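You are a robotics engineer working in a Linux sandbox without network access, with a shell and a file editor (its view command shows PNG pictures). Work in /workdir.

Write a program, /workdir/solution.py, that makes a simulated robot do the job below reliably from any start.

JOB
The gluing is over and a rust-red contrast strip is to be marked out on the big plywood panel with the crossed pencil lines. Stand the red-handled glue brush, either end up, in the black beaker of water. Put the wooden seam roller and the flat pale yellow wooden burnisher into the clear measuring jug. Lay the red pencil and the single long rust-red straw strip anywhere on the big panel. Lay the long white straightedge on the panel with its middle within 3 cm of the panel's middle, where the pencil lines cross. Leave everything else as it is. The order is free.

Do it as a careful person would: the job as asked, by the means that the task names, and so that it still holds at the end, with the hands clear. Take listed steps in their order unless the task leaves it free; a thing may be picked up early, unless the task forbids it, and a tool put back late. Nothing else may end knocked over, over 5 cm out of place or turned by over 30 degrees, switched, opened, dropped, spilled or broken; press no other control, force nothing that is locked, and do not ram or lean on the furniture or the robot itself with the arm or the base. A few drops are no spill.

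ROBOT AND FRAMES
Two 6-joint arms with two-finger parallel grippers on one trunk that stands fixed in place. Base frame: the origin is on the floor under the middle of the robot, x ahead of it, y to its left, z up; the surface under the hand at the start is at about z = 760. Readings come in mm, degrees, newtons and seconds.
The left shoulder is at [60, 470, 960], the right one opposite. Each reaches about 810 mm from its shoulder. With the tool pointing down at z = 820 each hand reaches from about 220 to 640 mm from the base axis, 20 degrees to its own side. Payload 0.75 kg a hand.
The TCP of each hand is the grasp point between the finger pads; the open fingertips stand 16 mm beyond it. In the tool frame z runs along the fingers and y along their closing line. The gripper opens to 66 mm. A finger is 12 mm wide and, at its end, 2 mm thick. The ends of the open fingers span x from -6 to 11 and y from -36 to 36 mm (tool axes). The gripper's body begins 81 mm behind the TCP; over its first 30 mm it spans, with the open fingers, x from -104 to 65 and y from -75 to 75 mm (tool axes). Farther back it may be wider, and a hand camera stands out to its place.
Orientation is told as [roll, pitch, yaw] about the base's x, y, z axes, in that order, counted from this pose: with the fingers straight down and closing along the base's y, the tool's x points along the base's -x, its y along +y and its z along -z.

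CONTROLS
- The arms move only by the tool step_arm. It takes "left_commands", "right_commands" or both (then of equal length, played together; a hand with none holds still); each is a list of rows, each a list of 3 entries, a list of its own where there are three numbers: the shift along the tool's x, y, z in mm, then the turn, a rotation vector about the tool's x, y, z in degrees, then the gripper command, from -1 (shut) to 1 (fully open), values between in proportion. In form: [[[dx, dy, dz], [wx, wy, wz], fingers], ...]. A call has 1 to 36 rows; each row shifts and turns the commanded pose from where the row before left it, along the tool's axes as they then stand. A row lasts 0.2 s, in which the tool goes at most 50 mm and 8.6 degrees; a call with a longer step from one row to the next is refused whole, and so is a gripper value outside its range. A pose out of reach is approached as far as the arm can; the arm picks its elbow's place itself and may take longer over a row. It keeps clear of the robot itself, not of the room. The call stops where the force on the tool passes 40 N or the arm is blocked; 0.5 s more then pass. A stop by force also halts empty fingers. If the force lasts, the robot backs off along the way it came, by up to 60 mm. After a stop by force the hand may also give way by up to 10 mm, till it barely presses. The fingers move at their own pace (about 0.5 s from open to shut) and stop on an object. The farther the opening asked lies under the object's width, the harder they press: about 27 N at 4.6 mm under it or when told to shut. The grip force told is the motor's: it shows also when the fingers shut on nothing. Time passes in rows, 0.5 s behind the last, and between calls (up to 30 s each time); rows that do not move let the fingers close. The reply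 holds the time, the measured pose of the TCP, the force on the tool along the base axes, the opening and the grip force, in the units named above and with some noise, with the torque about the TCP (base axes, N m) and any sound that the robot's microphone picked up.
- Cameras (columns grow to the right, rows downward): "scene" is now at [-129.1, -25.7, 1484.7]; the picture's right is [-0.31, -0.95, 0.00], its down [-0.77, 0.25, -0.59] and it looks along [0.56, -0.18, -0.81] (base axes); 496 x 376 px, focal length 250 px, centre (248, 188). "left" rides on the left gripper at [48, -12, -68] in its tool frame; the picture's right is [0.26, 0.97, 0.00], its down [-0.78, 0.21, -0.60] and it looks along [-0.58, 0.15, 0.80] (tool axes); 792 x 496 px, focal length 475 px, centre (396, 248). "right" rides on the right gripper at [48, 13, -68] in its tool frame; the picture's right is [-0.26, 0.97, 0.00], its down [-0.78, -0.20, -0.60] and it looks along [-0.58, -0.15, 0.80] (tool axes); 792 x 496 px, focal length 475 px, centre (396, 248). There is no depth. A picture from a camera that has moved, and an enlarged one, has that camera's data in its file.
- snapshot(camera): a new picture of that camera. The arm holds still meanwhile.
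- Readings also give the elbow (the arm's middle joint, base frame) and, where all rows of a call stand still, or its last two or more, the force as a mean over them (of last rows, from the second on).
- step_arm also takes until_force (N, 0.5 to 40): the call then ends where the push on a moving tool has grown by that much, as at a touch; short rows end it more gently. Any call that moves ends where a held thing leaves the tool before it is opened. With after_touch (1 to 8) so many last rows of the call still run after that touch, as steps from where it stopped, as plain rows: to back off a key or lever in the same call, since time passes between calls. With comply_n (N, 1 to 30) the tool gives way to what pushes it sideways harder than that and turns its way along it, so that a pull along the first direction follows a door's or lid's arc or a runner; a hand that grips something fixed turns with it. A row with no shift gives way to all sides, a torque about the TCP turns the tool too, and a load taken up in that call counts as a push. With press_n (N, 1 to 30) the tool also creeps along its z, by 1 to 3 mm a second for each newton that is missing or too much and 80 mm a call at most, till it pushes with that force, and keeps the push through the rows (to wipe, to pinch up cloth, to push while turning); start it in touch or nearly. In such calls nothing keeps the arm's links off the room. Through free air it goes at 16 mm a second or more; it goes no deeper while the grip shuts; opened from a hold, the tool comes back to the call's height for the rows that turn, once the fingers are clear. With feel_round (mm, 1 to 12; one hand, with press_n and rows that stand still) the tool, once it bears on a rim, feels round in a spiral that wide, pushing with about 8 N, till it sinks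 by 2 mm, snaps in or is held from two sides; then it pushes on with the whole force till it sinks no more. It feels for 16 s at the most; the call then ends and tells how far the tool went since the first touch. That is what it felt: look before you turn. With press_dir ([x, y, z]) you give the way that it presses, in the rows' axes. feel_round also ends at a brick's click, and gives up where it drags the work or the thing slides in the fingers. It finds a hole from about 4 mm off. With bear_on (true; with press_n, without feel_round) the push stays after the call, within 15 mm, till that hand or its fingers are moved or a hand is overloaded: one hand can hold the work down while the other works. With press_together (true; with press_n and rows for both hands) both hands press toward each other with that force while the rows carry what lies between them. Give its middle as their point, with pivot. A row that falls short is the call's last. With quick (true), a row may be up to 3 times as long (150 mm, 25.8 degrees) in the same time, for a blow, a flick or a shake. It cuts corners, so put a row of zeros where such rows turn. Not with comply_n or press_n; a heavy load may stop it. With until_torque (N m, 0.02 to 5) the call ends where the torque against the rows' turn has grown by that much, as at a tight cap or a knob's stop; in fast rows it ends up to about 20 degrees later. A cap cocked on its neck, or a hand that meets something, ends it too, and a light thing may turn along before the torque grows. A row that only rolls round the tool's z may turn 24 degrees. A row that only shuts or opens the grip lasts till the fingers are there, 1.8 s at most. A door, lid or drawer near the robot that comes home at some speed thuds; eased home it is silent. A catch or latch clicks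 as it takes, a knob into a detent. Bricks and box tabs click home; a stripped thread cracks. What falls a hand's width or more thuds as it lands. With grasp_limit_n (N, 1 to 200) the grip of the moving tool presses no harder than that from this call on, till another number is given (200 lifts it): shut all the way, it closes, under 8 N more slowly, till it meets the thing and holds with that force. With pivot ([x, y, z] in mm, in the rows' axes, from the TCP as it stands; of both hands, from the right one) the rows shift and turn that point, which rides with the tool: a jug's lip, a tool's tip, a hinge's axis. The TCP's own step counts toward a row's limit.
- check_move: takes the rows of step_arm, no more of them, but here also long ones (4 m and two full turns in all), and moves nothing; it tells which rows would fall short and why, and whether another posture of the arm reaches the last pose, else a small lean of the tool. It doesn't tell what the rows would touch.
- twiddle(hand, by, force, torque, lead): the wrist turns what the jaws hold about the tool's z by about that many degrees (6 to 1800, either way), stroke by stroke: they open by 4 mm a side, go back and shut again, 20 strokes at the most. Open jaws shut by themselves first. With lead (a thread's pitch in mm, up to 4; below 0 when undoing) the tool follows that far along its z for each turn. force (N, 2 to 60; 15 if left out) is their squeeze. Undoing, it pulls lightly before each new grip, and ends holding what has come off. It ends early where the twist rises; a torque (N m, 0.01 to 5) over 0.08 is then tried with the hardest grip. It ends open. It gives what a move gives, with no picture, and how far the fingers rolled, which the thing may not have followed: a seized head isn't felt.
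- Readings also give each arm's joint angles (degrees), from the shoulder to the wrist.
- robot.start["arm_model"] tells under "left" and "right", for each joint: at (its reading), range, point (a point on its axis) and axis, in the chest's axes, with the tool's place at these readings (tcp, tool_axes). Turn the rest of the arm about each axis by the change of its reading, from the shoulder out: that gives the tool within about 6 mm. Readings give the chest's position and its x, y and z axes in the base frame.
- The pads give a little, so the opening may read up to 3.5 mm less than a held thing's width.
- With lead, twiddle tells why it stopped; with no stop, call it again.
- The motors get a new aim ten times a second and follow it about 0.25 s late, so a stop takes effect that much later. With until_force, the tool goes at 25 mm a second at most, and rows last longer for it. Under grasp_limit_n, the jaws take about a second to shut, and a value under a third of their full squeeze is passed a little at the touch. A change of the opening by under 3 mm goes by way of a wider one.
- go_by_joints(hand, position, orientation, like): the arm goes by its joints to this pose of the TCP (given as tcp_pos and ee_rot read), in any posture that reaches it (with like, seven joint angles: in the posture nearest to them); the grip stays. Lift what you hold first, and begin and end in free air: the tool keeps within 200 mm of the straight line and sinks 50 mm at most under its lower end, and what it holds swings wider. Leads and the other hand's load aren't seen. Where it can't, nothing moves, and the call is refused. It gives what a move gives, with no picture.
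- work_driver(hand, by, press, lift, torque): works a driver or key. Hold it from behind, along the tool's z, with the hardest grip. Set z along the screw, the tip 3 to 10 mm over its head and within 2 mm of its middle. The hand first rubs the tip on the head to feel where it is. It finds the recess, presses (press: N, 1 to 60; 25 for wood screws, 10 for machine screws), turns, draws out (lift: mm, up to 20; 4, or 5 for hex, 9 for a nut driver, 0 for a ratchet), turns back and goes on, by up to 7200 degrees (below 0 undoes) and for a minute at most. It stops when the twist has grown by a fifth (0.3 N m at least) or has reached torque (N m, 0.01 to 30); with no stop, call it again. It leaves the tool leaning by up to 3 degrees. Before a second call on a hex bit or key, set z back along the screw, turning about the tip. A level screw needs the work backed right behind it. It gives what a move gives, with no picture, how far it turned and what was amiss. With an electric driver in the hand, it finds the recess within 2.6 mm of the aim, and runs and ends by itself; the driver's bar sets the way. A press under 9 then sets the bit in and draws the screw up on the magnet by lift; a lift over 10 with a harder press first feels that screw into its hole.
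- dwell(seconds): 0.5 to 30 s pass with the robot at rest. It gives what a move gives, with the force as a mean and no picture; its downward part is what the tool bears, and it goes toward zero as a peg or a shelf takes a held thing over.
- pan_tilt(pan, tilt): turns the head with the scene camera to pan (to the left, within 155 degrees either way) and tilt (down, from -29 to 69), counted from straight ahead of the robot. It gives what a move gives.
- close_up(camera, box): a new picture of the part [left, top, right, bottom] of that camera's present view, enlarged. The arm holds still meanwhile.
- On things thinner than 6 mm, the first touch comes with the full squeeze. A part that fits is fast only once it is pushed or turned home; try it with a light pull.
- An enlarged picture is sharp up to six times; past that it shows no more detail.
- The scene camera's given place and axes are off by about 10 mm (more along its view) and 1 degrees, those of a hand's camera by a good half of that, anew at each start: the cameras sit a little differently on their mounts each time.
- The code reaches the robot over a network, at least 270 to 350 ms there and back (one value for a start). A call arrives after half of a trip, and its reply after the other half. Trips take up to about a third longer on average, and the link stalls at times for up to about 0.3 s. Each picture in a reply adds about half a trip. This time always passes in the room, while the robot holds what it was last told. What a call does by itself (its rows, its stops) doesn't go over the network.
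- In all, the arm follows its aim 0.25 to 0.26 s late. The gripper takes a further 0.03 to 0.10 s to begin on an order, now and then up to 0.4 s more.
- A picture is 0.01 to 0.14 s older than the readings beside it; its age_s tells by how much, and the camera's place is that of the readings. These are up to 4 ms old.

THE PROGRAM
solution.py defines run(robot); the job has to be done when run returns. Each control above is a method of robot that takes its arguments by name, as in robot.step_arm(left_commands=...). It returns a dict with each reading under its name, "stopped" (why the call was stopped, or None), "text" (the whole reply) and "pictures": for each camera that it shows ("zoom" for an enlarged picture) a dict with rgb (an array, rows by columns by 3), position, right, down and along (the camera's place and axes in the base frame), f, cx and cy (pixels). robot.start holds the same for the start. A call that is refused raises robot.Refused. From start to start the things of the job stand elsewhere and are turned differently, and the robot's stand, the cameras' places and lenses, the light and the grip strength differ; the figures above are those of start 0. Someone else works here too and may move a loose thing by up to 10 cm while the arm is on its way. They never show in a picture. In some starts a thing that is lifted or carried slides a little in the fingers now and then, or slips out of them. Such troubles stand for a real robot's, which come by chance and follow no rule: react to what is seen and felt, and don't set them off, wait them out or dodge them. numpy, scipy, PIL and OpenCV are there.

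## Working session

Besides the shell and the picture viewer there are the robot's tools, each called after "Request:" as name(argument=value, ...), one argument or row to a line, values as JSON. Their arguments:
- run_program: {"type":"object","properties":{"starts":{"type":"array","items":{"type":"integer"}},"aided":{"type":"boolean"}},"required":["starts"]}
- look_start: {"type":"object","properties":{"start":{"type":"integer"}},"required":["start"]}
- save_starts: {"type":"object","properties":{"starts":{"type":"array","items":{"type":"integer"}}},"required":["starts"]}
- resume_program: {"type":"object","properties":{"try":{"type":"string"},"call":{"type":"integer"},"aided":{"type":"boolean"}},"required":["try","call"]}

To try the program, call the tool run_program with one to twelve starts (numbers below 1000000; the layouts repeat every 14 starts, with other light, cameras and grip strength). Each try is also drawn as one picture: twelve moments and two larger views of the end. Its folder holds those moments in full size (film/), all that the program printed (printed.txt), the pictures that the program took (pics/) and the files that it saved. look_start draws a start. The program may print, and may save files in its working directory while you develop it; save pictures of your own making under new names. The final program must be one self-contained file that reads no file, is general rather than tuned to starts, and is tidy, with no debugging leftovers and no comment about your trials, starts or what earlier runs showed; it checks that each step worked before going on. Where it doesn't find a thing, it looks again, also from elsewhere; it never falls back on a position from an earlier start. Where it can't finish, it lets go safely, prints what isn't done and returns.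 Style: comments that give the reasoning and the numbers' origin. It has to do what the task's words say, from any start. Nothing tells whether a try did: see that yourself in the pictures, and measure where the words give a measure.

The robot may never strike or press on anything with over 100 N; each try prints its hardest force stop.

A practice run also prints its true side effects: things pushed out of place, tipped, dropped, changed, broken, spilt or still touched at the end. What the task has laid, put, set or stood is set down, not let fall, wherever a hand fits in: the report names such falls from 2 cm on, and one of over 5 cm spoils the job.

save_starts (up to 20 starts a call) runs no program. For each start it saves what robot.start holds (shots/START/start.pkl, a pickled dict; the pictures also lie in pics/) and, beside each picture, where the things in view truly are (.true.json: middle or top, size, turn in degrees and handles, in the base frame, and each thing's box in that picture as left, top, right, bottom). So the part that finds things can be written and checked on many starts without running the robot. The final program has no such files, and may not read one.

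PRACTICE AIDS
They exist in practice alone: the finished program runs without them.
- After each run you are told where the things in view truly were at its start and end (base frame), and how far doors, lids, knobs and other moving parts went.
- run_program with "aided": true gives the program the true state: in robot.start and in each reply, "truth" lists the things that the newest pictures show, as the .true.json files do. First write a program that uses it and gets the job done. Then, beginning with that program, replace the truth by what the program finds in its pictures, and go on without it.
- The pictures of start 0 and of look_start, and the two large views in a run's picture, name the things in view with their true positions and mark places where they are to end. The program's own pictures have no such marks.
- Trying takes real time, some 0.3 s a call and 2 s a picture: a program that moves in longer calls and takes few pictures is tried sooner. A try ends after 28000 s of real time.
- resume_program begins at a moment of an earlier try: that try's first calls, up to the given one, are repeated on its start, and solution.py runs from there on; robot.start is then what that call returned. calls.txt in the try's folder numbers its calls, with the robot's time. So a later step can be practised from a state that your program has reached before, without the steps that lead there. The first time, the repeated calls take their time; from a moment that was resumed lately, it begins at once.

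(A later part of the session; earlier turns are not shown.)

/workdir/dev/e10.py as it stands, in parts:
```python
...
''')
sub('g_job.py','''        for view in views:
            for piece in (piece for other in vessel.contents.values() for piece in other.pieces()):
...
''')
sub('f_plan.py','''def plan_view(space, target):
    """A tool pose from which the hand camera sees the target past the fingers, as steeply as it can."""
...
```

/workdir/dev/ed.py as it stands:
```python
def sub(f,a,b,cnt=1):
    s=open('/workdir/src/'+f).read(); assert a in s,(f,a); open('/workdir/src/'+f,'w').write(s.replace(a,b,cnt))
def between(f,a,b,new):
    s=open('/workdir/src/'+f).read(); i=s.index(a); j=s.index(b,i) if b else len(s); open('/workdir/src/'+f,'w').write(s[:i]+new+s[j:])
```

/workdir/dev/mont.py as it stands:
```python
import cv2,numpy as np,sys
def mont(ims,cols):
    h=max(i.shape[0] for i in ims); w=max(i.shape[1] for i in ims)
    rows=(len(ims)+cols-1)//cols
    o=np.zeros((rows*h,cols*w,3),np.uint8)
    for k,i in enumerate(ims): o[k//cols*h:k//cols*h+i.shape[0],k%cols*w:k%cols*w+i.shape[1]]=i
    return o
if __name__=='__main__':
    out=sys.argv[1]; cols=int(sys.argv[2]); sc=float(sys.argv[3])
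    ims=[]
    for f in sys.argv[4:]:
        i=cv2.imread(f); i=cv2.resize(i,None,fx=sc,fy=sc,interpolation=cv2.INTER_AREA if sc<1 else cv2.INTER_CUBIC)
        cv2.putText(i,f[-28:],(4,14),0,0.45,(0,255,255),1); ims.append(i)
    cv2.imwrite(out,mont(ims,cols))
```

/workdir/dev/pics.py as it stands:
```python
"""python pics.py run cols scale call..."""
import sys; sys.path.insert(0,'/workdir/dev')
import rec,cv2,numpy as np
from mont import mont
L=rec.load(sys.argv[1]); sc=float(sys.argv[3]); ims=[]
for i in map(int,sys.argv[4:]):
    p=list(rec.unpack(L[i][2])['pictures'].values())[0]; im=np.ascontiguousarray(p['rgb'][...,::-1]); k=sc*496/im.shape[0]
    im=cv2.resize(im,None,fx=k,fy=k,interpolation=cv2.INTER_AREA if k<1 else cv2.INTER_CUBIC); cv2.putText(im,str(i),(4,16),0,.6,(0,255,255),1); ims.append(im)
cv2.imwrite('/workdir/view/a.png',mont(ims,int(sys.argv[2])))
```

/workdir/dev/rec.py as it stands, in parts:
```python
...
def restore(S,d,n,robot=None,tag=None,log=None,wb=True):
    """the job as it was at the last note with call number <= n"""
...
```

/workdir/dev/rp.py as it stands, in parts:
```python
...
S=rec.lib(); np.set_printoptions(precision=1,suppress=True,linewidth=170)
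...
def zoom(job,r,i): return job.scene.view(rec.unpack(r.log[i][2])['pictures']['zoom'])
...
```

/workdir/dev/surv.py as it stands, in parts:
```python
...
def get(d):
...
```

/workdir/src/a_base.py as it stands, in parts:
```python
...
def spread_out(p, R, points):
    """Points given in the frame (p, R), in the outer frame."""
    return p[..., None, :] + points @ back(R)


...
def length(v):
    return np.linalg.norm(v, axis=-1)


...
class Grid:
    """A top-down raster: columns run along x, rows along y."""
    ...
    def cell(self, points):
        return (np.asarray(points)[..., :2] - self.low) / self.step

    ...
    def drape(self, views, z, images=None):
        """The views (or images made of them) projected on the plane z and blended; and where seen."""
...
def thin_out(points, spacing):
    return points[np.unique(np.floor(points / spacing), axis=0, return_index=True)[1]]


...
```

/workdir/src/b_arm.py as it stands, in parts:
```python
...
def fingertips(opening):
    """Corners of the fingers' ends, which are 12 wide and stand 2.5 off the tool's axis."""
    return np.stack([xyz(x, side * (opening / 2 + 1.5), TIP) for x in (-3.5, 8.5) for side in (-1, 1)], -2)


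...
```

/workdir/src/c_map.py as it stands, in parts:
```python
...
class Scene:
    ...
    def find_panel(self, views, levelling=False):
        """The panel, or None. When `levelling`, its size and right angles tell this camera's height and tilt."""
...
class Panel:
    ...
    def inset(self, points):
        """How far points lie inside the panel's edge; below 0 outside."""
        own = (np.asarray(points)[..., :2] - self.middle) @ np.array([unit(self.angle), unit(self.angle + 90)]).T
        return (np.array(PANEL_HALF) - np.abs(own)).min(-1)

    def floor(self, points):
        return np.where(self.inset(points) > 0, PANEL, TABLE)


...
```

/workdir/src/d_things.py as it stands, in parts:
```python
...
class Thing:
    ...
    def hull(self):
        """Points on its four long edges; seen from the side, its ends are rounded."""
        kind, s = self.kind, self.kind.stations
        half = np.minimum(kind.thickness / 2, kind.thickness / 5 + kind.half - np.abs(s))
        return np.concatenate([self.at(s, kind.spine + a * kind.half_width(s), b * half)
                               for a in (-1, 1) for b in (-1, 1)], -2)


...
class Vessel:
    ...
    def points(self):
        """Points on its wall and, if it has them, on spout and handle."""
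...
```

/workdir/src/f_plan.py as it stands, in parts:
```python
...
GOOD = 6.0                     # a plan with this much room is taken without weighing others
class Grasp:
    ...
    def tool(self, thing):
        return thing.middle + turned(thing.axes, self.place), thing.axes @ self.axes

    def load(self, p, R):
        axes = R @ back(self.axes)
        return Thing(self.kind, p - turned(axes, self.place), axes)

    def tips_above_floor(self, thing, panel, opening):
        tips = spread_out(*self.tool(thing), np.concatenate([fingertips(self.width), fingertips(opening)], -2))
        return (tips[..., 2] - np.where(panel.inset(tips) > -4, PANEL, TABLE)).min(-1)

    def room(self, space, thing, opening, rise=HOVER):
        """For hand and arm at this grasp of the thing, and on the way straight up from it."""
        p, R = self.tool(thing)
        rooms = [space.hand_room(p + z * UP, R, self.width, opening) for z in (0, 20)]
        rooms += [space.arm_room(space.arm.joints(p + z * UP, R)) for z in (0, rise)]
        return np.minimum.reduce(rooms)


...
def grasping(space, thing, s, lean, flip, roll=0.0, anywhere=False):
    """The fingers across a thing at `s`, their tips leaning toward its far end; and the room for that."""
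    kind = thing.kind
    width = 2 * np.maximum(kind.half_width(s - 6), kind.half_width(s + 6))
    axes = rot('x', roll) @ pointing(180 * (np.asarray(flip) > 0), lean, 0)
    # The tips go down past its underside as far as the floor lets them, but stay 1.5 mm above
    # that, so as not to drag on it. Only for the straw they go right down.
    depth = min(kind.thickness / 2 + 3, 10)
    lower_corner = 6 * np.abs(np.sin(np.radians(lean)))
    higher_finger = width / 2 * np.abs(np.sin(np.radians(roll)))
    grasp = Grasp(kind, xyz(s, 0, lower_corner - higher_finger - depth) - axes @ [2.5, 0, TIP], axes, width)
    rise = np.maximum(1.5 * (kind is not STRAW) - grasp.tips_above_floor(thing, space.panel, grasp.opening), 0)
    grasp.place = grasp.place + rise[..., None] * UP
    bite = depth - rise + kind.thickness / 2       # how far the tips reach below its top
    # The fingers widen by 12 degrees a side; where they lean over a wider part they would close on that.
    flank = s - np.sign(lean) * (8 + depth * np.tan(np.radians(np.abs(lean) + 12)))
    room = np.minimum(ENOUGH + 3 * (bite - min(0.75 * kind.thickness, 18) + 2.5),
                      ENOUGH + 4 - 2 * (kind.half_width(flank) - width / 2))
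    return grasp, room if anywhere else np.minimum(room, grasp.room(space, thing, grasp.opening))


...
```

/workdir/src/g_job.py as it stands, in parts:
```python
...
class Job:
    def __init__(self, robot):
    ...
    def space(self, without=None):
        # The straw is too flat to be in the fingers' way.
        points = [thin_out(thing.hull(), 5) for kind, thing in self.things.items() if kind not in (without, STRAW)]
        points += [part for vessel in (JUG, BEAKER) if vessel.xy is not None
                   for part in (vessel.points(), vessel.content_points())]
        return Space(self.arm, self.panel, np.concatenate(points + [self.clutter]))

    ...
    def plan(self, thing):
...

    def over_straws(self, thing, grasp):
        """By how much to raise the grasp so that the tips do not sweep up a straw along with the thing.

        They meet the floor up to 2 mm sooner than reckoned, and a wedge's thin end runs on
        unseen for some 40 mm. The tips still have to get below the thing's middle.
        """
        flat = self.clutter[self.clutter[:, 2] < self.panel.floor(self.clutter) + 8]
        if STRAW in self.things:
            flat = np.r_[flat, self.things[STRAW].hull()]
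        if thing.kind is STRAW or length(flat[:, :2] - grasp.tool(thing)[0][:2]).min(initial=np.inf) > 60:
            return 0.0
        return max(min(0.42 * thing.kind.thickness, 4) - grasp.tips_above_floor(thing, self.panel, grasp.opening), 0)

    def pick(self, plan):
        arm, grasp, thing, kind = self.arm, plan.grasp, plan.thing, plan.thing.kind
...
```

```bash
cd /workdir; sed -n 86,110p runs/034_start148/notes.txt; sed -n 93,110p runs/034_start162/notes.txt; python dev/pics.py '034_start148' 1 1.6 162 2>&1 | tail -3
```

```text
158 things [[straw 0.91] [brush 0.87] [straight 0.86] [pencil 0.84]]
158 straw 1 [[443 -473 760] 178 -205]
158 direct brush 10.0 [-21 -0.22 -0.97 0.30 8.1 86 41 5.2 -8.2 0.00]
158 plan brush 10.0 [-21 -0.22 -0.97 0.30 8.1 86 41 5.2 -8.2 0.00]
161 hover [1.1 1.3 -0.22]
162 seen brush 0.98 -0.10 -0.16 -0.02
162 over 1.9
163 miss 14 [0.23 -0.25 0.66]
164 miss 6 [-0.88 0.40 -0.85]
165 miss 0 [-2.0 -0.54 -2.0]
166 grip 13.3 12.0
166 lift 21 28
169 held [-2.3 1.1 -0.95 0.09] [0.37 0.29]
169 slid 2.8 13.3
172 hover [-0.28 1.4 -1.2]
173 vessel beaker [-0.39 -0.28] 0.38
175 held [0.02 -0.05 -0.06 0.05] [0.30 0.30]
175 slid 0.16 13.2
176 miss 56 [-0.71 -1.3 -1.0]
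177 miss 38 [-0.07 -0.98 0.04]
178 miss 12 [1.4 1.2 0.72]
179 miss 0 [0.12 0.87 -1.1]
187 standing brush 0.60 [-8.7 25 845]
193 vessel jug [363 96] 0.39
193 vessel beaker [344 -314] 0.32
167 things [[straw 0.90] [brush 0.87] [straight 0.87] [pencil 0.83]]
167 straw 1 [[443 -478 760] -1.6 -204]
167 direct brush 10.0 [-24 -0.01 -0.84 0.47 17.6 102 18.3 -6.2 -8.4 0.00]
167 plan brush 10.0 [-24 -0.01 -0.84 0.47 17.6 102 18.3 -6.2 -8.4 0.00]
170 hover [0.98 2.8 1.4]
171 seen brush 0.85 0.20 0.47 -0.10
171 over 1.9
172 miss 14 [-2.1 -1.2 -1.5]
173 miss 6 [-1.2 -1.5 -1.0]
174 miss 0 [2.3 0.55 0.47]
175 grip 12.8 12.1
175 lift 28 28
178 held [1.6 -0.27 0.21 0.22] [0.38 0.34]
178 slid 1.8 12.8
181 hover [0.70 -0.19 -0.18]
182 vessel beaker [0.01 0.22] 0.38
184 held [0.75 -3.0 0.03 -1.1] [0.30 0.25]
184 slid 4.3 12.8
    out=[]; f=open(d+'/rec.pkl','rb')
              ~~~~^^^^^^^^^^^^^^^^^^^
FileNotFoundError: [Errno 2] No such file or directory: '034_start148/rec.pkl'
```

View /workdir/view/a.png

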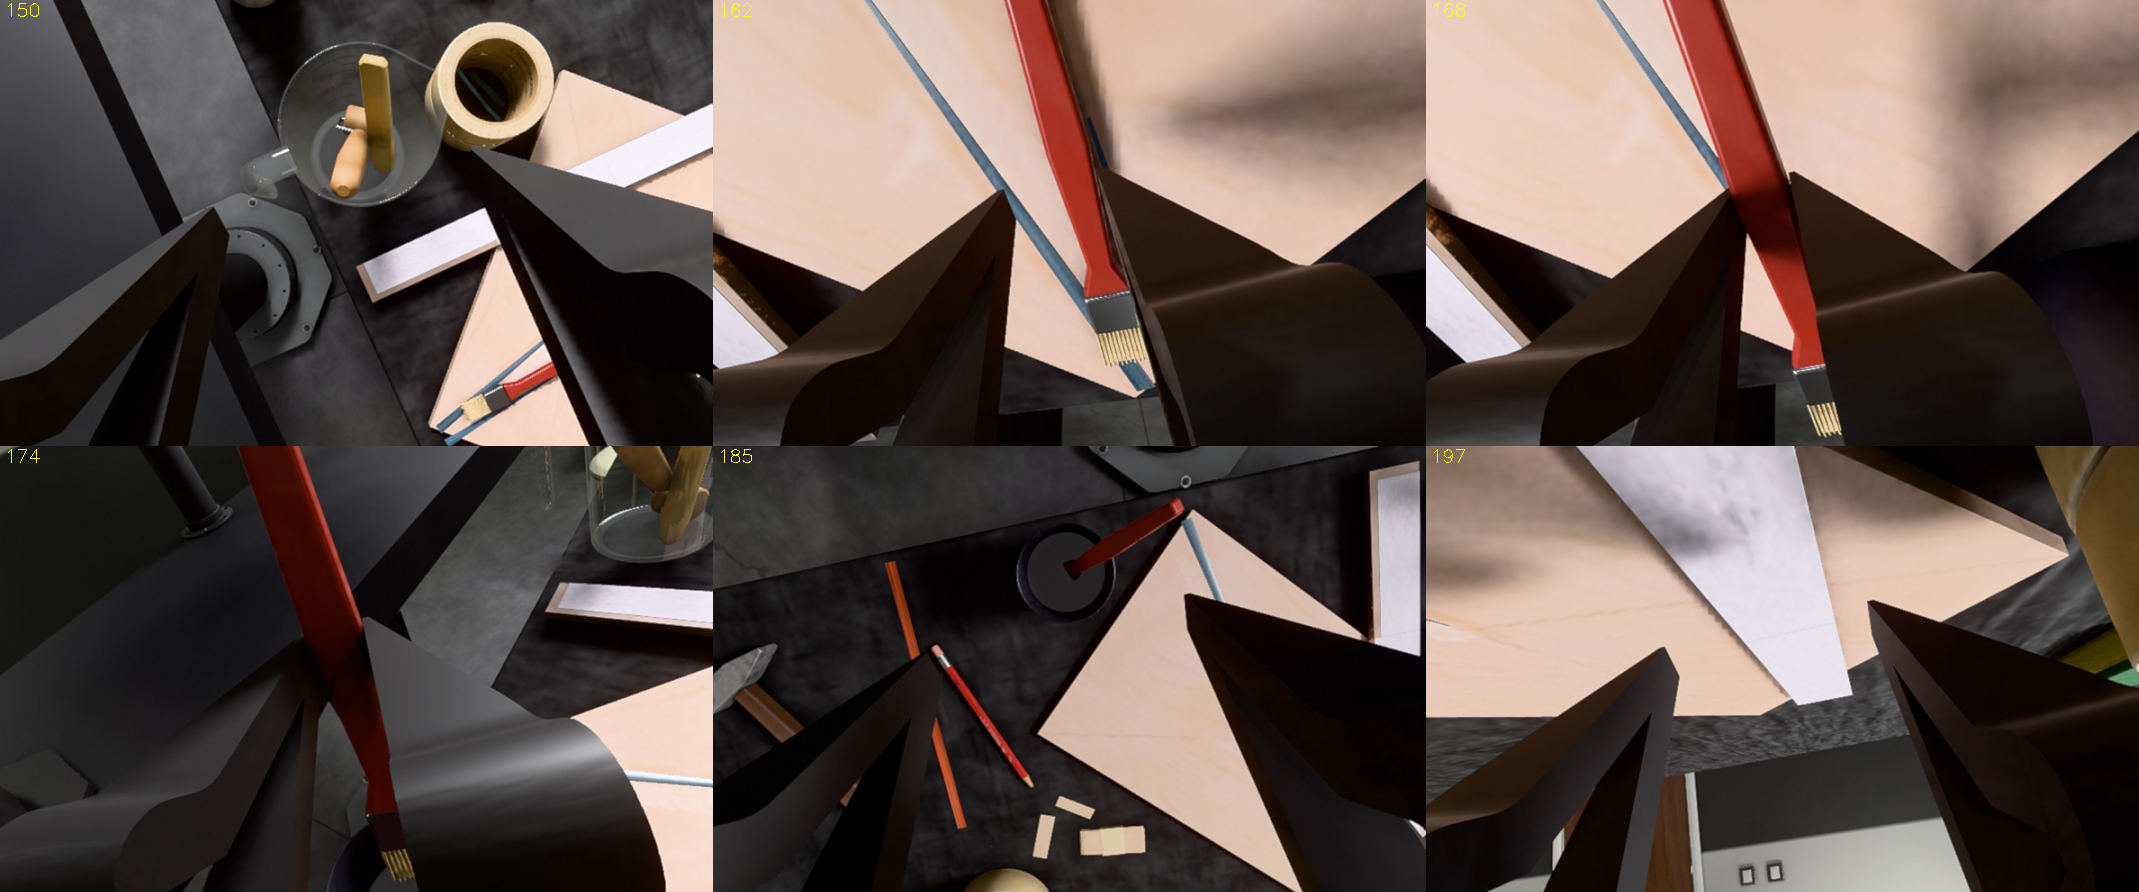

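```bash
cd /workdir/dev; cat rp.py; cat rec.py; cat t132c.py
```

```text
"""replay a run with the current source up to the end of the record (or call n); returns job"""
import sys,os; sys.path.insert(0,'/workdir/dev')
import rec,numpy as np,cv2,pickle
from mont import mont
from vis import show
S=rec.lib(); np.set_printoptions(precision=1,suppress=True,linewidth=170)
def base(d):
    """job after calibration, cached"""
    f=d+'/job.pkl'; r=rec.Replay(d)
    if os.path.exists(f):
        job,n=pickle.load(open(f,'rb')); r.n=n
    else:
        job=S.Job(r); job.arm.robot=job.scene.robot=None; pickle.dump((job,r.n),open(f,'wb'))
    job.arm.robot=job.scene.robot=r
    return job,r
def shot(job,r,i):
    """hand view of call i"""
    pic=rec.unpack(r.log[i][2])['pictures']['right']; told=S.View(pic); arm=job.arm
    R=told.axes@arm.mount[1].T; q=S.inverse(told.place-R@arm.mount[0],R)
    op=next(r.log[j][2]['right_opening'] for j in range(i,-1,-1) if 'right_opening' in r.log[j][2])
    v=arm.view((pic,q,op)); v.q=q; v.opening=op; return v
def zoom(job,r,i): return job.scene.view(rec.unpack(r.log[i][2])['pictures']['zoom'])
def draw(v,*sets):
    im=np.ascontiguousarray(v.rgb[...,::-1]); cols=[(0,255,0),(255,0,255),(255,255,0),(0,255,255)]
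    for k,P in enumerate(sets):
        for u in v.pixel(np.reshape(P,(-1,3))).clip(-999,9999): cv2.circle(im,tuple(np.rint(u).astype(int)),2 if im.shape[1]>600 else 1,cols[k%4],-1)
    return im
def truth(r,i,name): return next((t for t in r.log[i][2].get('truth',[]) if name in t['name']),None)
import pickle,cv2,numpy as np,glob,os
def pack(r):
    r=dict(r)
    if r.get('pictures'): r['pictures']={k:dict(p,rgb=cv2.imencode('.png',p['rgb'])[1]) for k,p in r['pictures'].items()}
    return r
def unpack(r):
    r=dict(r)
    if r.get('pictures'): r['pictures']={k:dict(p,rgb=cv2.imdecode(p['rgb'],1)) for k,p in r['pictures'].items()}
    return r
class Rec:
    def __init__(s,robot):
        s.r=robot; s.start=robot.start; s.Refused=robot.Refused; s.f=open('rec.pkl','wb'); s.n=0; pickle.dump(('start',{},pack(robot.start)),s.f)
    def __getattr__(s,name):
        def call(**k):
            r=getattr(s.r,name)(**k); s.n+=1; s.last=r; pickle.dump((name,k,pack(r)),s.f); s.f.flush(); return r
        return call
def load(d):
    out=[]; f=open(d+'/rec.pkl','rb')
    while True:
        try: out.append(pickle.load(f))
        except EOFError: return out
class End(BaseException): pass
class Replay:
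    class Refused(Exception): pass
    def __init__(s,d): s.log=load(d); s.start=unpack(s.log[0][2]); s.n=0
    def __getattr__(s,name):
        def call(**k):
            s.n+=1
            if s.n>=len(s.log): raise End('end of record')
            if s.log[s.n][0]!=name: raise End(f'diverged at {s.n}: {name} vs {s.log[s.n][0]}')
            s.last=unpack(s.log[s.n][2]); return s.last
        return call
def source(): return ''.join(open(f).read() for f in sorted(glob.glob('/workdir/src/*.py')))
def lib():
    import types,sys; m=sys.modules['sol']=types.ModuleType('sol'); open('/tmp/sol_%d.py'%os.getpid(),'w').write(source()); exec(compile(source(),'/tmp/sol_%d.py'%os.getpid(),'exec'),m.__dict__); return m
def fmt(a):
    if hasattr(a,'name'): return a.name.split()[-1][:8]
    if isinstance(a,(np.ndarray,list,tuple)): return '['+' '.join(fmt(v) for v in a)+']'
    if isinstance(a,(float,np.floating)): return ('%.2f' if abs(a)<1 else '%.1f' if abs(a)<20 else '%.0f')%a
    return str(a)
def devrun(robot):
    S=lib(); r=Rec(robot); f=open('notes.txt','w')
    def note(*a): f.write('%d '%r.n+' '.join(fmt(v) for v in a)+'\n'); f.flush()
    S.note=note; S.run(r)
class Hybrid:
    """replays the first n calls of a record, then goes live (and records the whole)"""
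    def __init__(s,robot,d,n):
        s.old=Replay(d); s.live=robot; s.upto=n; s.start=s.old.start; s.Refused=robot.Refused
    def __getattr__(s,name):
        return getattr(s.old if s.old.n<s.upto else s.live,name)
def snap(S,job):
    arm={k:v for k,v in job.arm.__dict__.items() if k!='robot'}
    rest={k:v for k,v in job.__dict__.items() if k not in('arm','scene','hand_views')}
    return dict(arm=arm,job=rest,scene=(job.scene.rise,job.scene.tilt),vessels=[(V.xy,V.spout,V.contents) for V in (S.JUG,S.BEAKER)])
def pickler(S,f):
    class P(pickle.Pickler):
        def persistent_id(s,o): return ('k',o.name) if isinstance(o,S.Kind) else ('v',o.name) if isinstance(o,S.Vessel) else None
    return P(f)
def unpickler(S,f):
    class U(pickle.Unpickler):
        def persistent_load(s,i): return next(o for o in S.KINDS+[S.JUG,S.BEAKER] if o.name==i[1])
    return U(f)
def hook(S,r,where='.'):
    f=open(where+'/notes.txt','w'); g=open(where+'/state.pkl','wb'); box={}
    def note(*a):
        f.write('%d '%r.n+' '.join(fmt(v) for v in a)+'\n'); f.flush()
        fr=sys._getframe(1)
        while fr and not isinstance(fr.f_locals.get('self',fr.f_locals.get('job')),S.Job): fr=fr.f_back
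        if fr and a[0] in('things','plan','replan','held','standing','SETBACK','seen','grip'):
            job=fr.f_locals.get('self',fr.f_locals.get('job'))
            if hasattr(job,'things'): pickler(S,g).dump((r.n,a[0],snap(S,job))); g.flush()
    S.note=note
import sys
def devrun(robot):
    S=lib(); r=Rec(robot); open('src.py','w').write(source()); hook(S,r); S.run(r)
def states(S,d):
    f=open(d+'/state.pkl','rb'); out=[]
    while True:
        try: out.append(unpickler(S,f).load())
        except EOFError: return out
def restore(S,d,n,robot=None,tag=None,log=None,wb=True):
    """the job as it was at the last note with call number <= n"""
    log=log or load(d); st=[s for s in states(S,d) if s[0]<=n and (tag is None or s[1]==tag)][-1][2]
    job=S.Job.__new__(S.Job); job.__dict__.update(st['job']); job.arm=S.Arm.__new__(S.Arm); job.arm.__dict__.update(st['arm'],robot=robot)
    job.scene=S.Scene.__new__(S.Scene); job.scene.robot=robot; job.scene.rise,job.scene.tilt=st['scene']
    job.scene.whole=next(unpack(r)['pictures']['scene'] for nm,k,r in log if nm=='snapshot' and k['camera']=='scene')
    job.scene.gains=1.0; job.arm.gains=1.0
    if wb: job.scene.gains=S.white_balance([job.scene.view(unpack(r)['pictures']['zoom']) for nm,k,r in [e for e in log if e[0]=='close_up'][:6]])
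    for V,s in zip((S.JUG,S.BEAKER),st['vessels']): V.xy,V.spout,V.contents=s
    shots=[]; arm=job.arm; job.tries=getattr(job,'tries',None) or job.picks
    for nm,k,r in log[:50]:
        if nm=='snapshot' and k['camera']=='right' and len(shots)<11:
            pic=unpack(r)['pictures']['right']; told=S.View(pic); R=told.axes@arm.mount[1].T
            shots.append((pic,S.inverse(told.place-R@arm.mount[0],R),66.))
    if wb: arm.gains=S.white_balance([arm.view(s) for s in shots])
    job.hand_views=[arm.view(s) for s in shots]
    return job
from rp import *
import json,glob
d='/workdir/runs/031_start132'; log=rec.load(d); job=rec.restore(S,d,60,tag='plan',log=log); arm=job.arm
P='/workdir/runs/030_start132/pics/'
def pic(f):
    p=json.load(open(f[:-4]+'.json')); p['rgb']=cv2.imread(f)[...,::-1].copy(); return p
def hand(i):
    p=pic(P+'%03d_right.png'%i); told=S.View(p); R=told.axes@arm.mount[1].T; return arm.view((p,S.inverse(told.place-R@arm.mount[0],R),66.))
def setup(first=104,top=128):
    views=[job.scene.view(pic(P+'%03d_zoom.png'%i)) for i in [k for k in range(first,first+12) if os.path.exists(P+'%03d_zoom.png'%k)][:6]]
    job.panel=job.scene.find_panel(views)
    for V in (S.JUG,S.BEAKER): V.xy=V.find([views])[0]
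    job.things=S.find_things(views,job.panel)
    t=S.find_things([hand(top)],job.panel,[S.ROLLER]).get(S.ROLLER); print('roller',t and (t.middle,t.yaw,t.score))
    job.things[S.ROLLER]=t
    job.clutter=S.find_clutter(views,job.hand_views,job.panel,job.things.values(),(S.JUG,S.BEAKER))
    return views
if __name__=='__main__':
    for i in (114,117,121,124):
        t=S.find_things([hand(i)],job.panel,[S.ROLLER,S.BURNISHER]).get(S.ROLLER); print(i,t and (t.middle,t.yaw,t.score))
    views=setup(); t=job.things[S.ROLLER]
    S.note=lambda *a:print(*[rec.fmt(v) for v in a])
    pl=job.plan(t); print(pl.room,pl.x)
    sp=job.space(S.ROLLER); near=sp.points[S.length(sp.points[:,:2]-t.middle[:2])<150]
    cv2.imwrite('../view/a.png',np.hstack([draw(hand(128),t.hull(),near[near[:,2]<800],near[near[:,2]>=800]),draw(hand(124),t.hull(),near[near[:,2]<800],near[near[:,2]>=800])]))
```

```bash
cd /workdir/dev; cat > w1.py <<'E'
from rp import *
import time
ims=[]
for run in ('034_start148','034_start162','034_start134','034_start120'):
    d='/workdir/runs/'+run; log=rec.load(d)
    n=int([l for l in open(d+'/notes.txt') if ' plan brush' in l][-1].split()[0])
    job=rec.restore(S,d,n,tag='plan',log=log)
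    class R: pass
    r=R(); r.log=log
    views=[zoom(job,r,i) for i in range(n-8,n+1) if log[i][0]=='close_up'][:6]
    t=job.things[S.BRUSH]
    g=S.Grid(t.middle[:2]-130,t.middle[:2]+130,0.4)
    im=np.ascontiguousarray(g.drape(views,S.PANEL)[0][...,::-1].clip(0,255).astype(np.uint8))
    c=job.clutter; flat=c[c[:,2]<job.panel.floor(c)+8]
    for u in g.cell(flat): cv2.circle(im,tuple(np.rint(u).astype(int)),2,(0,255,0),-1)
    pl=job.plan(t); print(run,pl.room,pl.x)
    for u in g.cell(S.spread_out(*pl.grasp.tool(t),S.fingertips(pl.grasp.opening))): cv2.circle(im,tuple(np.rint(u).astype(int)),3,(255,0,255),-1)
    ims.append(im)
cv2.imwrite('../view/a.png',mont(ims,2))
E
time python w1.py
```

```text
034_start148 10.021483234851022 [-20.6  -0.2  -1.    0.3   8.1  85.7  41.    5.2  -8.2   0. ]
034_start162 10.011745032714003 [-24.3  -0.   -0.8   0.5  17.6 102.4  18.3  -6.2  -8.4   0. ]
034_start134 10.022384484909828 [-36.5   0.   -0.9   0.4  17.2  73.1  24.9  -6.1  -9.2   0. ]
034_start120 10.09567898284508 [-19.8   0.   -0.7   0.5  10.6  65.   28.1   3.8  -7.3   0. ]
real	0m17.198s
user	0m16.941s
sys	0m0.432s
```

View /workdir/view/a.png

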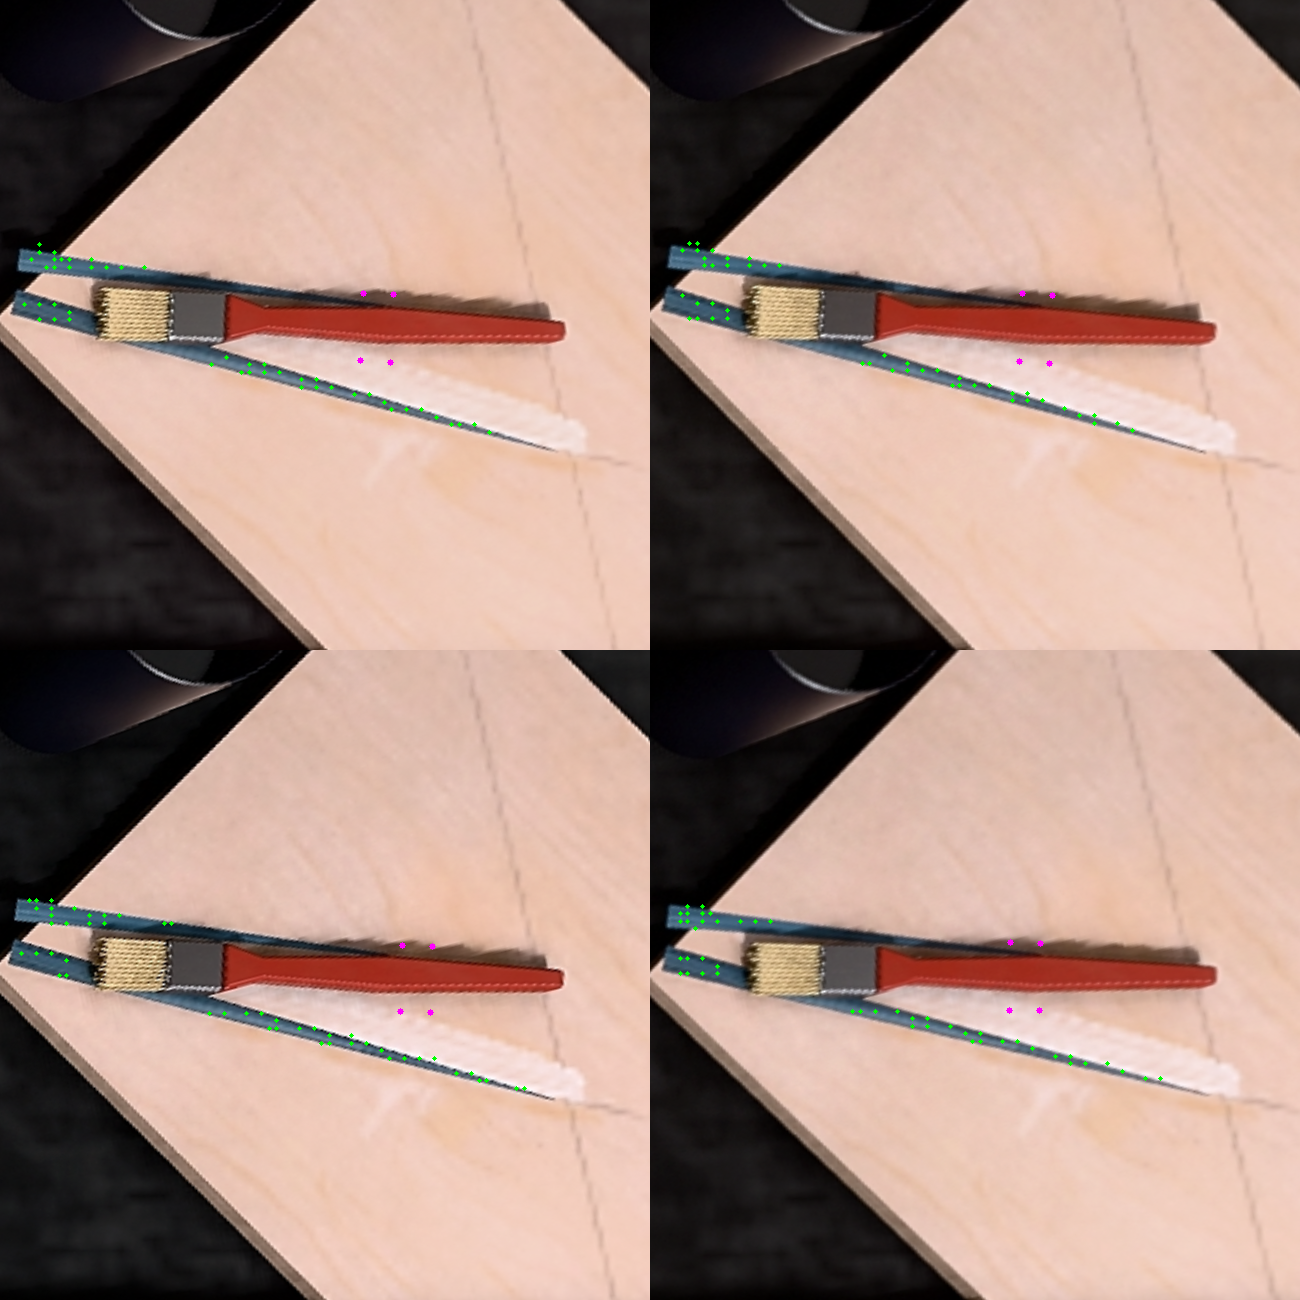

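```bash
cd /workdir; sed -n 1,125p src/c_map.py; cat dev/surv.py; cat dev/ed.py
```

```text
# ---------------------------------------------------------------- the map and the arm's errors

class Scene:
    """The head camera, with its pose corrected on the panel."""

    def __init__(self, robot, pan, tilt):
        self.robot = robot
        self.rise, self.tilt, self.gains = 0.0, np.eye(3), 1.0
        # The head stays like this throughout, so that one correction holds for all pictures.
        robot.pan_tilt(pan=pan, tilt=tilt)
        self.whole = robot.snapshot(camera='scene')['pictures']['scene']
        self.gains = white_balance(self.survey())

    def view(self, picture):
        told = View(picture)
        return View(picture, told.place + self.rise * UP, self.tilt @ told.axes, self.gains)

    def look(self, point, half_width=200):
        whole = self.view(self.whole)
        h, w = whole.rgb.shape[:2]
        half = whole.f * half_width / ((point - whole.place) @ whole.axes[:, 2]) * np.array([1, h / w])
        middle = np.clip(whole.pixel(point), half, np.array([w, h]) - half - 1)
        box = [int(round(v)) for v in np.r_[middle - half, middle + half]]
        return self.view(self.robot.close_up(camera='scene', box=box)['pictures']['zoom'])

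    def survey(self):
        """Six overlapping close-ups of the bench, about 1 mm to the pixel."""
        return [self.look(np.array([x, y, TABLE]))
                for x, ys in ((400, (-550, -240, 70)), (690, (-590, -270, 50))) for y in ys]

    def find_panel(self, views, levelling=False):
        """The panel, or None. When `levelling`, its size and right angles tell this camera's height and tilt."""
        grid = Grid(BENCH_LOW, BENCH_HIGH, 4)
        rgb, seen = grid.drape(views, PANEL)
        r, g, b = rgb.transpose(2, 0, 1)
        vote = -1.0 * (seen & (rgb.mean(2) < 110))
        vote[(r > 150) & (b > 0.62 * r) & (b < 0.93 * r) & (g - b < 0.62 * (r - b))] = 1
        best = (-np.inf,)
        for angle in range(0, 180, 2):
            shape = np.zeros((131, 131), np.float32)
            for rim, value in ((12, -0.7), (0, 1)):
                size = tuple((np.array(PANEL_HALF) + rim) * 2 / grid.step)
                corners = np.rint(16 * cv2.boxPoints(((65, 65), size, angle))).astype(np.int32)
                cv2.fillConvexPoly(shape, corners, value, shift=4)
            score = cv2.filter2D(vote.astype(np.float32), -1, shape, borderType=cv2.BORDER_CONSTANT)
            best = max(best, (score.max(), cv2.minMaxLoc(score)[3], angle))
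        x = np.r_[grid.place(best[1]), best[2], 0, 0, 0]       # middle, angle, rise, two tilts
        for reach in (30, 18, 10, 8):
            rays, sides = panel_edges([self.view(v.picture) for v in views], x[:2], x[2], reach)
            if np.bincount(sides, minlength=4).min() < (3 if reach < 15 else 0) or len(sides) < 40:
                return None
            if levelling:
                origin, rays = View(self.whole).place, rays @ self.tilt
                spread = [20, 2, 2] if reach < 15 else [3, 0.2, 0.2]       # held back while the edges are rough
            else:
                origin, spread = views[0].place, 0.001

            def misfit(x):
                edge = along_ray(origin + x[3] * UP, rays @ turn([x[4], x[5], 0]).T, PANEL)[:, :2]
                out = ((edge - x[:2]) * unit(x[2] + 90 * sides)).sum(1) - np.take(PANEL_HALF, sides % 2)
                return np.r_[out, x[3:] / spread]

            x = least_squares(misfit, x, loss='soft_l1', f_scale=0.5).x
            if levelling:
                self.rise, self.tilt = x[3], turn([x[4], x[5], 0])
        return Panel(x[:2], x[2])


class Panel:
    def __init__(self, middle, angle):
        self.middle, self.angle = middle, angle

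    def inset(self, points):
        """How far points lie inside the panel's edge; below 0 outside."""
        own = (np.asarray(points)[..., :2] - self.middle) @ np.array([unit(self.angle), unit(self.angle + 90)]).T
        return (np.array(PANEL_HALF) - np.abs(own)).min(-1)

    def floor(self, points):
        return np.where(self.inset(points) > 0, PANEL, TABLE)


def panel_edges(views, middle, angle, reach):
    """Rays through the panel's top edge, where bare wood gives way to the dark bench, and their sides."""
    rays, sides = [], []
    across = np.arange(-reach, reach, 0.25)
    for side in range(4):
        out, along = unit(angle + 90 * side), unit(angle + 90 * side + 90)
        stations = np.arange(12 - PANEL_HALF[1 - side % 2], PANEL_HALF[1 - side % 2] - 11, 6)
        points = at_height(middle + out * (PANEL_HALF[side % 2] + across[:, None])
                           + along * stations[:, None, None], PANEL)
        for view in views:
            pixels = view.pixel(points)
            colours = sample(view.rgb.astype(np.float32), pixels)
            for i in np.nonzero((view.margin(pixels) > 2).all(1))[0]:
                level = colours[i].mean(1)
                wood = np.median(level[:12])
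                r, _, b = colours[i, :12].mean(0)
                if wood < 120 or level[:12].std() > 6 or level[-8:].mean() > 0.45 * wood or not 0.6 < b / r < 0.93:
                    continue
                # The first fall in brightness is the top edge; the plywood's side may follow it.
                near = np.abs(np.arange(len(level)) - np.argmax(level < 0.86 * wood)) <= 6
                weight = np.clip(-np.gradient(level), 0, None) ** 2 * near
                rays.append(weight @ points[i] / weight.sum() - view.place)
                sides.append(side)
    return np.array(rays), np.array(sides, int)


def bench_grain(grid, views):
    """The dark bench top's mottling at unit contrast, and where it is to be seen."""
    rgb, seen = grid.drape(views, TABLE, [blur(v.rgb, 1.1) for v in views])
    bare = seen & ~grow((np.ptp(rgb, axis=2) > 22) | (rgb.mean(2) > 115), 5 / grid.step)
    # Seen at less than 30 degrees the mottling is too smeared to match.
    bare &= length(grid.xy - views[0].place[:2]) < 1.8 * (views[0].place[2] - TABLE)

    def mean(image, mm):
        return blur(image * bare, mm / grid.step) / (blur(bare, mm / grid.step) + 1e-4)

    level = np.log(rgb.mean(2) + 4)
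    detail = mean(level, 1.5) - mean(level, 12)
    return (detail / np.sqrt(mean(detail ** 2, 18) + 1e-5) * bare).astype(np.float32), bare


class Calibration:
    """Fits the arm's error model so that the hand camera sees the bench as the map has it."""
"""head surveys of a run that kept no record"""
from rp import *
import json,glob
def pic(f):
    p=json.load(open(f[:-4]+'.json')); p['rgb']=cv2.imread(f)[...,::-1].copy(); return p
def get(d):
    d=glob.glob('/workdir/runs/'+d+'*')[0] if not d.startswith('/') else d
    calls=[l.split() for l in open(d+'/calls.txt') if l[:1].isdigit() or l.strip()[:1].isdigit()]
    F={int(os.path.basename(f)[:3]):f for f in sorted(glob.glob(d+'/pics/*.png')) if not os.path.basename(f).startswith('000')}
    ks=sorted(F); zs=[k for k in ks if 'zoom' in F[k]]
    sc=S.Scene.__new__(S.Scene); sc.rise,sc.tilt,sc.gains=0.,np.eye(3),1.0; sc.whole=pic(F[ks[0]])
    sc.gains=S.white_balance([sc.view(pic(F[k])) for k in zs[:6]])
    panel=sc.find_panel([sc.view(pic(F[k])) for k in zs[6:12]],True)
    boxes=[json.load(open(F[k][:-4]+'.json')) for k in zs]
    key=lambda j:(round(j['cx'],1),round(j['cy'],1),round(j['f']))
    surveys=[]
    i=12
    while i+6<=len(zs):
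        if all(abs(boxes[i+j]['cx']-boxes[6+j]['cx'])<150 and abs(boxes[i+j]['cy']-boxes[6+j]['cy'])<150 for j in range(6)): surveys.append(zs[i:i+6]); i+=6
        else: i+=1
    return sc,panel,F,surveys,lambda s:[sc.view(pic(F[k])) for k in s]
def sub(f,a,b,cnt=1):
    s=open('/workdir/src/'+f).read(); assert a in s,(f,a); open('/workdir/src/'+f,'w').write(s.replace(a,b,cnt))
def between(f,a,b,new):
    s=open('/workdir/src/'+f).read(); i=s.index(a); j=s.index(b,i) if b else len(s); open('/workdir/src/'+f,'w').write(s[:i]+new+s[j:])
```

```bash
cd /workdir/dev; cp -r ../src /tmp/src_before_wedges; python - <<'E'
from ed import *
sub('c_map.py',"        return Panel(x[:2], x[2])\n","        return Panel(x[:2], x[2], views)\n")
sub('c_map.py',"""    def __init__(self, middle, angle):
        self.middle, self.angle = middle, angle
""","""    def __init__(self, middle, angle, views):
        self.middle, self.angle = middle, angle
        # The blue straw wedges of the marquetry; one that is not glued down is easily taken along.
        grid = Grid(middle - 240, middle + 240, 1)
        r, _, b = grid.drape(views, PANEL)[0].transpose(2, 0, 1)
        self.wedges = thin_out(grid.xy[(b - r > 0.25 * b + 6) & (self.inset(grid.xy) > 3)], 4)
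""")
sub('c_map.py',"""        return np.where(self.inset(points) > 0, PANEL, TABLE)
""","""        return np.where(self.inset(points) > 0, PANEL, TABLE)

    def from_wedges(self, points):
        return length(points[..., None, :2] - self.wedges).min(-1, initial=np.inf)
""")
sub('f_plan.py',"""    return grasp, room if anywhere else np.minimum(room, grasp.room(space, thing, grasp.opening))
""","""    if anywhere:
        return grasp, room
    # A wedge by the fingers does not rule a grasp out, but one that is 20 mm clear of it is better.
    by_wedges = GOOD + 0.2 * np.maximum(space.panel.from_wedges(grasp.tool(thing)[0]) - grasp.opening / 2, 0)
    return grasp, np.minimum.reduce([room, by_wedges, grasp.room(space, thing, grasp.opening)])
""")
between('g_job.py',"    def over_straws","    def pick","""    def over_straws(self, thing, grasp):
        \"\"\"By how much to raise the grasp so that the tips do not sweep up a straw along with the thing.

        They meet the floor up to 2 mm sooner than reckoned, but still have to get below the thing's middle.
        \"\"\"
        p = grasp.tool(thing)[0]
        nearest = self.panel.from_wedges(p)
        if STRAW in self.things:
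            nearest = min(nearest, length(self.things[STRAW].hull()[:, :2] - p[:2]).min())
        if thing.kind is STRAW or nearest > grasp.opening / 2 + 35:
            return 0.0
        return max(min(0.42 * thing.kind.thickness, 4) - grasp.tips_above_floor(thing, self.panel, grasp.opening), 0)

""")
E
cat > w2.py <<'E'
from surv import *
import sys
ims=[]
for run in sys.argv[1:]:
    sc,panel,F,sv,vw=get(run)
    views=vw(sv[0]); panel=sc.find_panel(views)
    g=S.Grid(panel.middle-240,panel.middle+240,1.2)
    im=np.ascontiguousarray(g.drape(views,S.PANEL)[0][...,::-1].clip(0,255).astype(np.uint8))
    for u in g.cell(panel.wedges): cv2.circle(im,tuple(np.rint(u).astype(int)),1,(0,255,0),-1)
    cv2.putText(im,run[-3:]+' %d'%len(panel.wedges),(4,16),0,.6,(0,255,255),1); ims.append(im)
cv2.imwrite('../view/a.png',mont(ims,5))
E
time python w2.py $(cd ../runs; ls -d 033_* 034_*148 030_*12[678] 030_*13[0-2] | head -20)
```

```text
real	0m37.443s
user	0m36.170s
sys	0m1.705s
```

View /workdir/view/a.png

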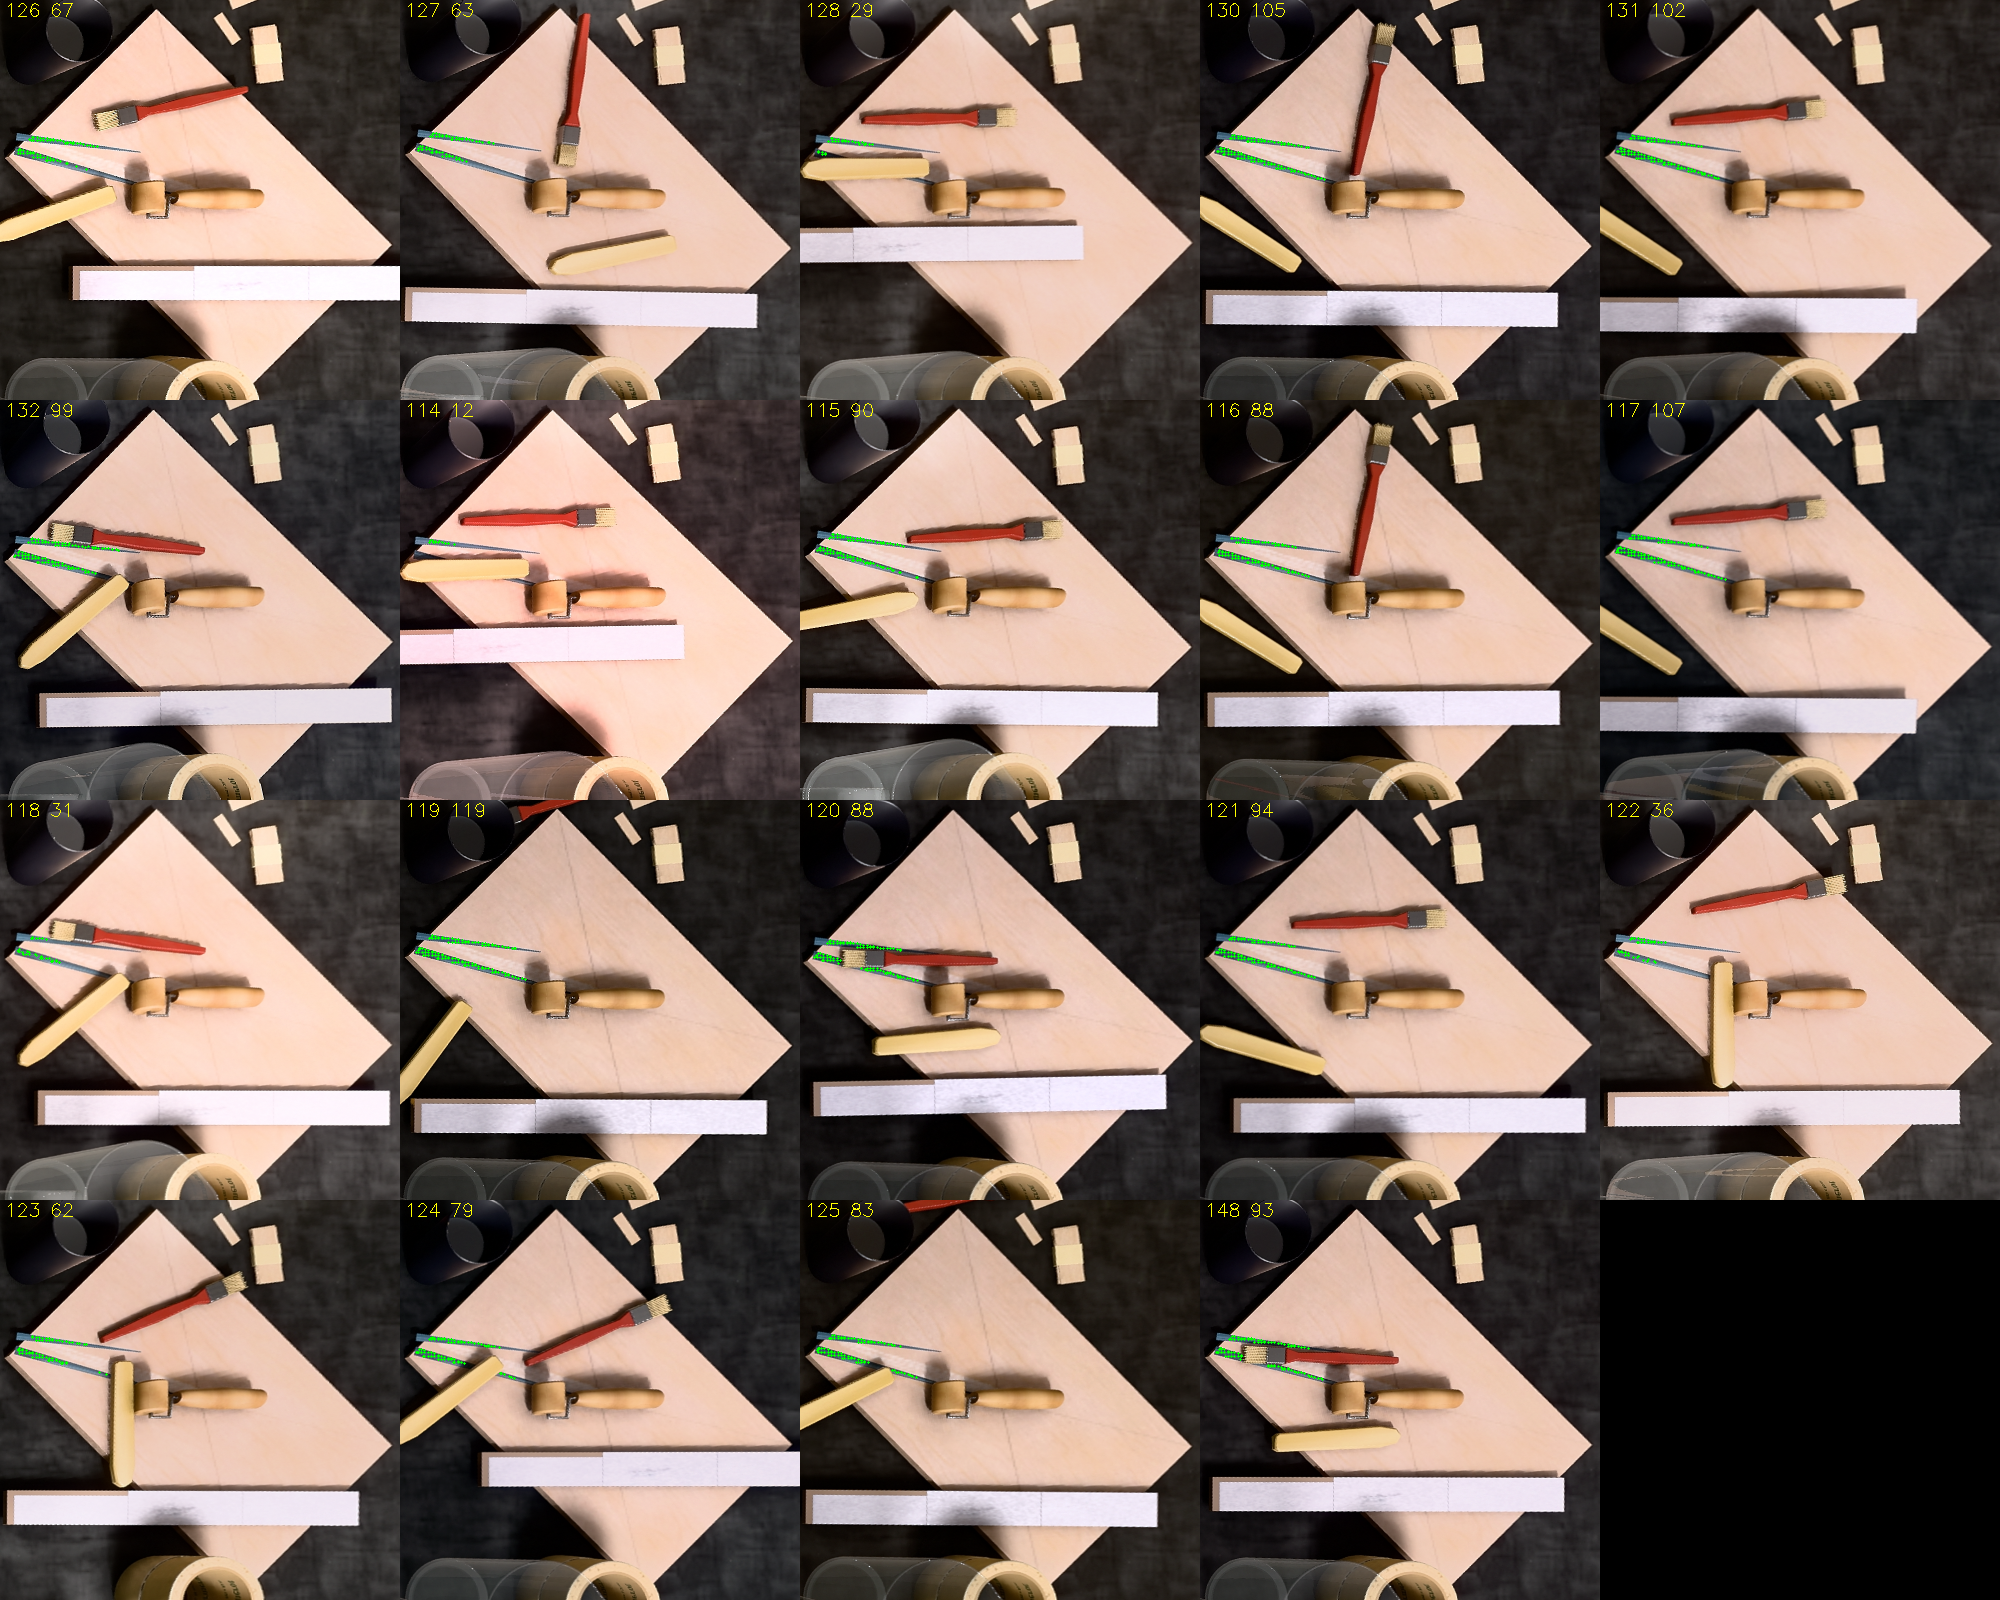

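```bash
cd /workdir/dev; python - <<'E'
from ed import *
sub('c_map.py',"(b - r > 0.25 * b + 6) & (self.inset(grid.xy) > 3)","(b > 1.05 * r + 6) & (r < 150) & (self.inset(grid.xy) > 3)")
E
time python w2.py $(cd ../runs; ls -d 033_* 034_*148 030_*12[678] 030_*13[0-2] | head -20)
```

```text
real	0m36.234s
user	0m35.319s
sys	0m1.683s
```

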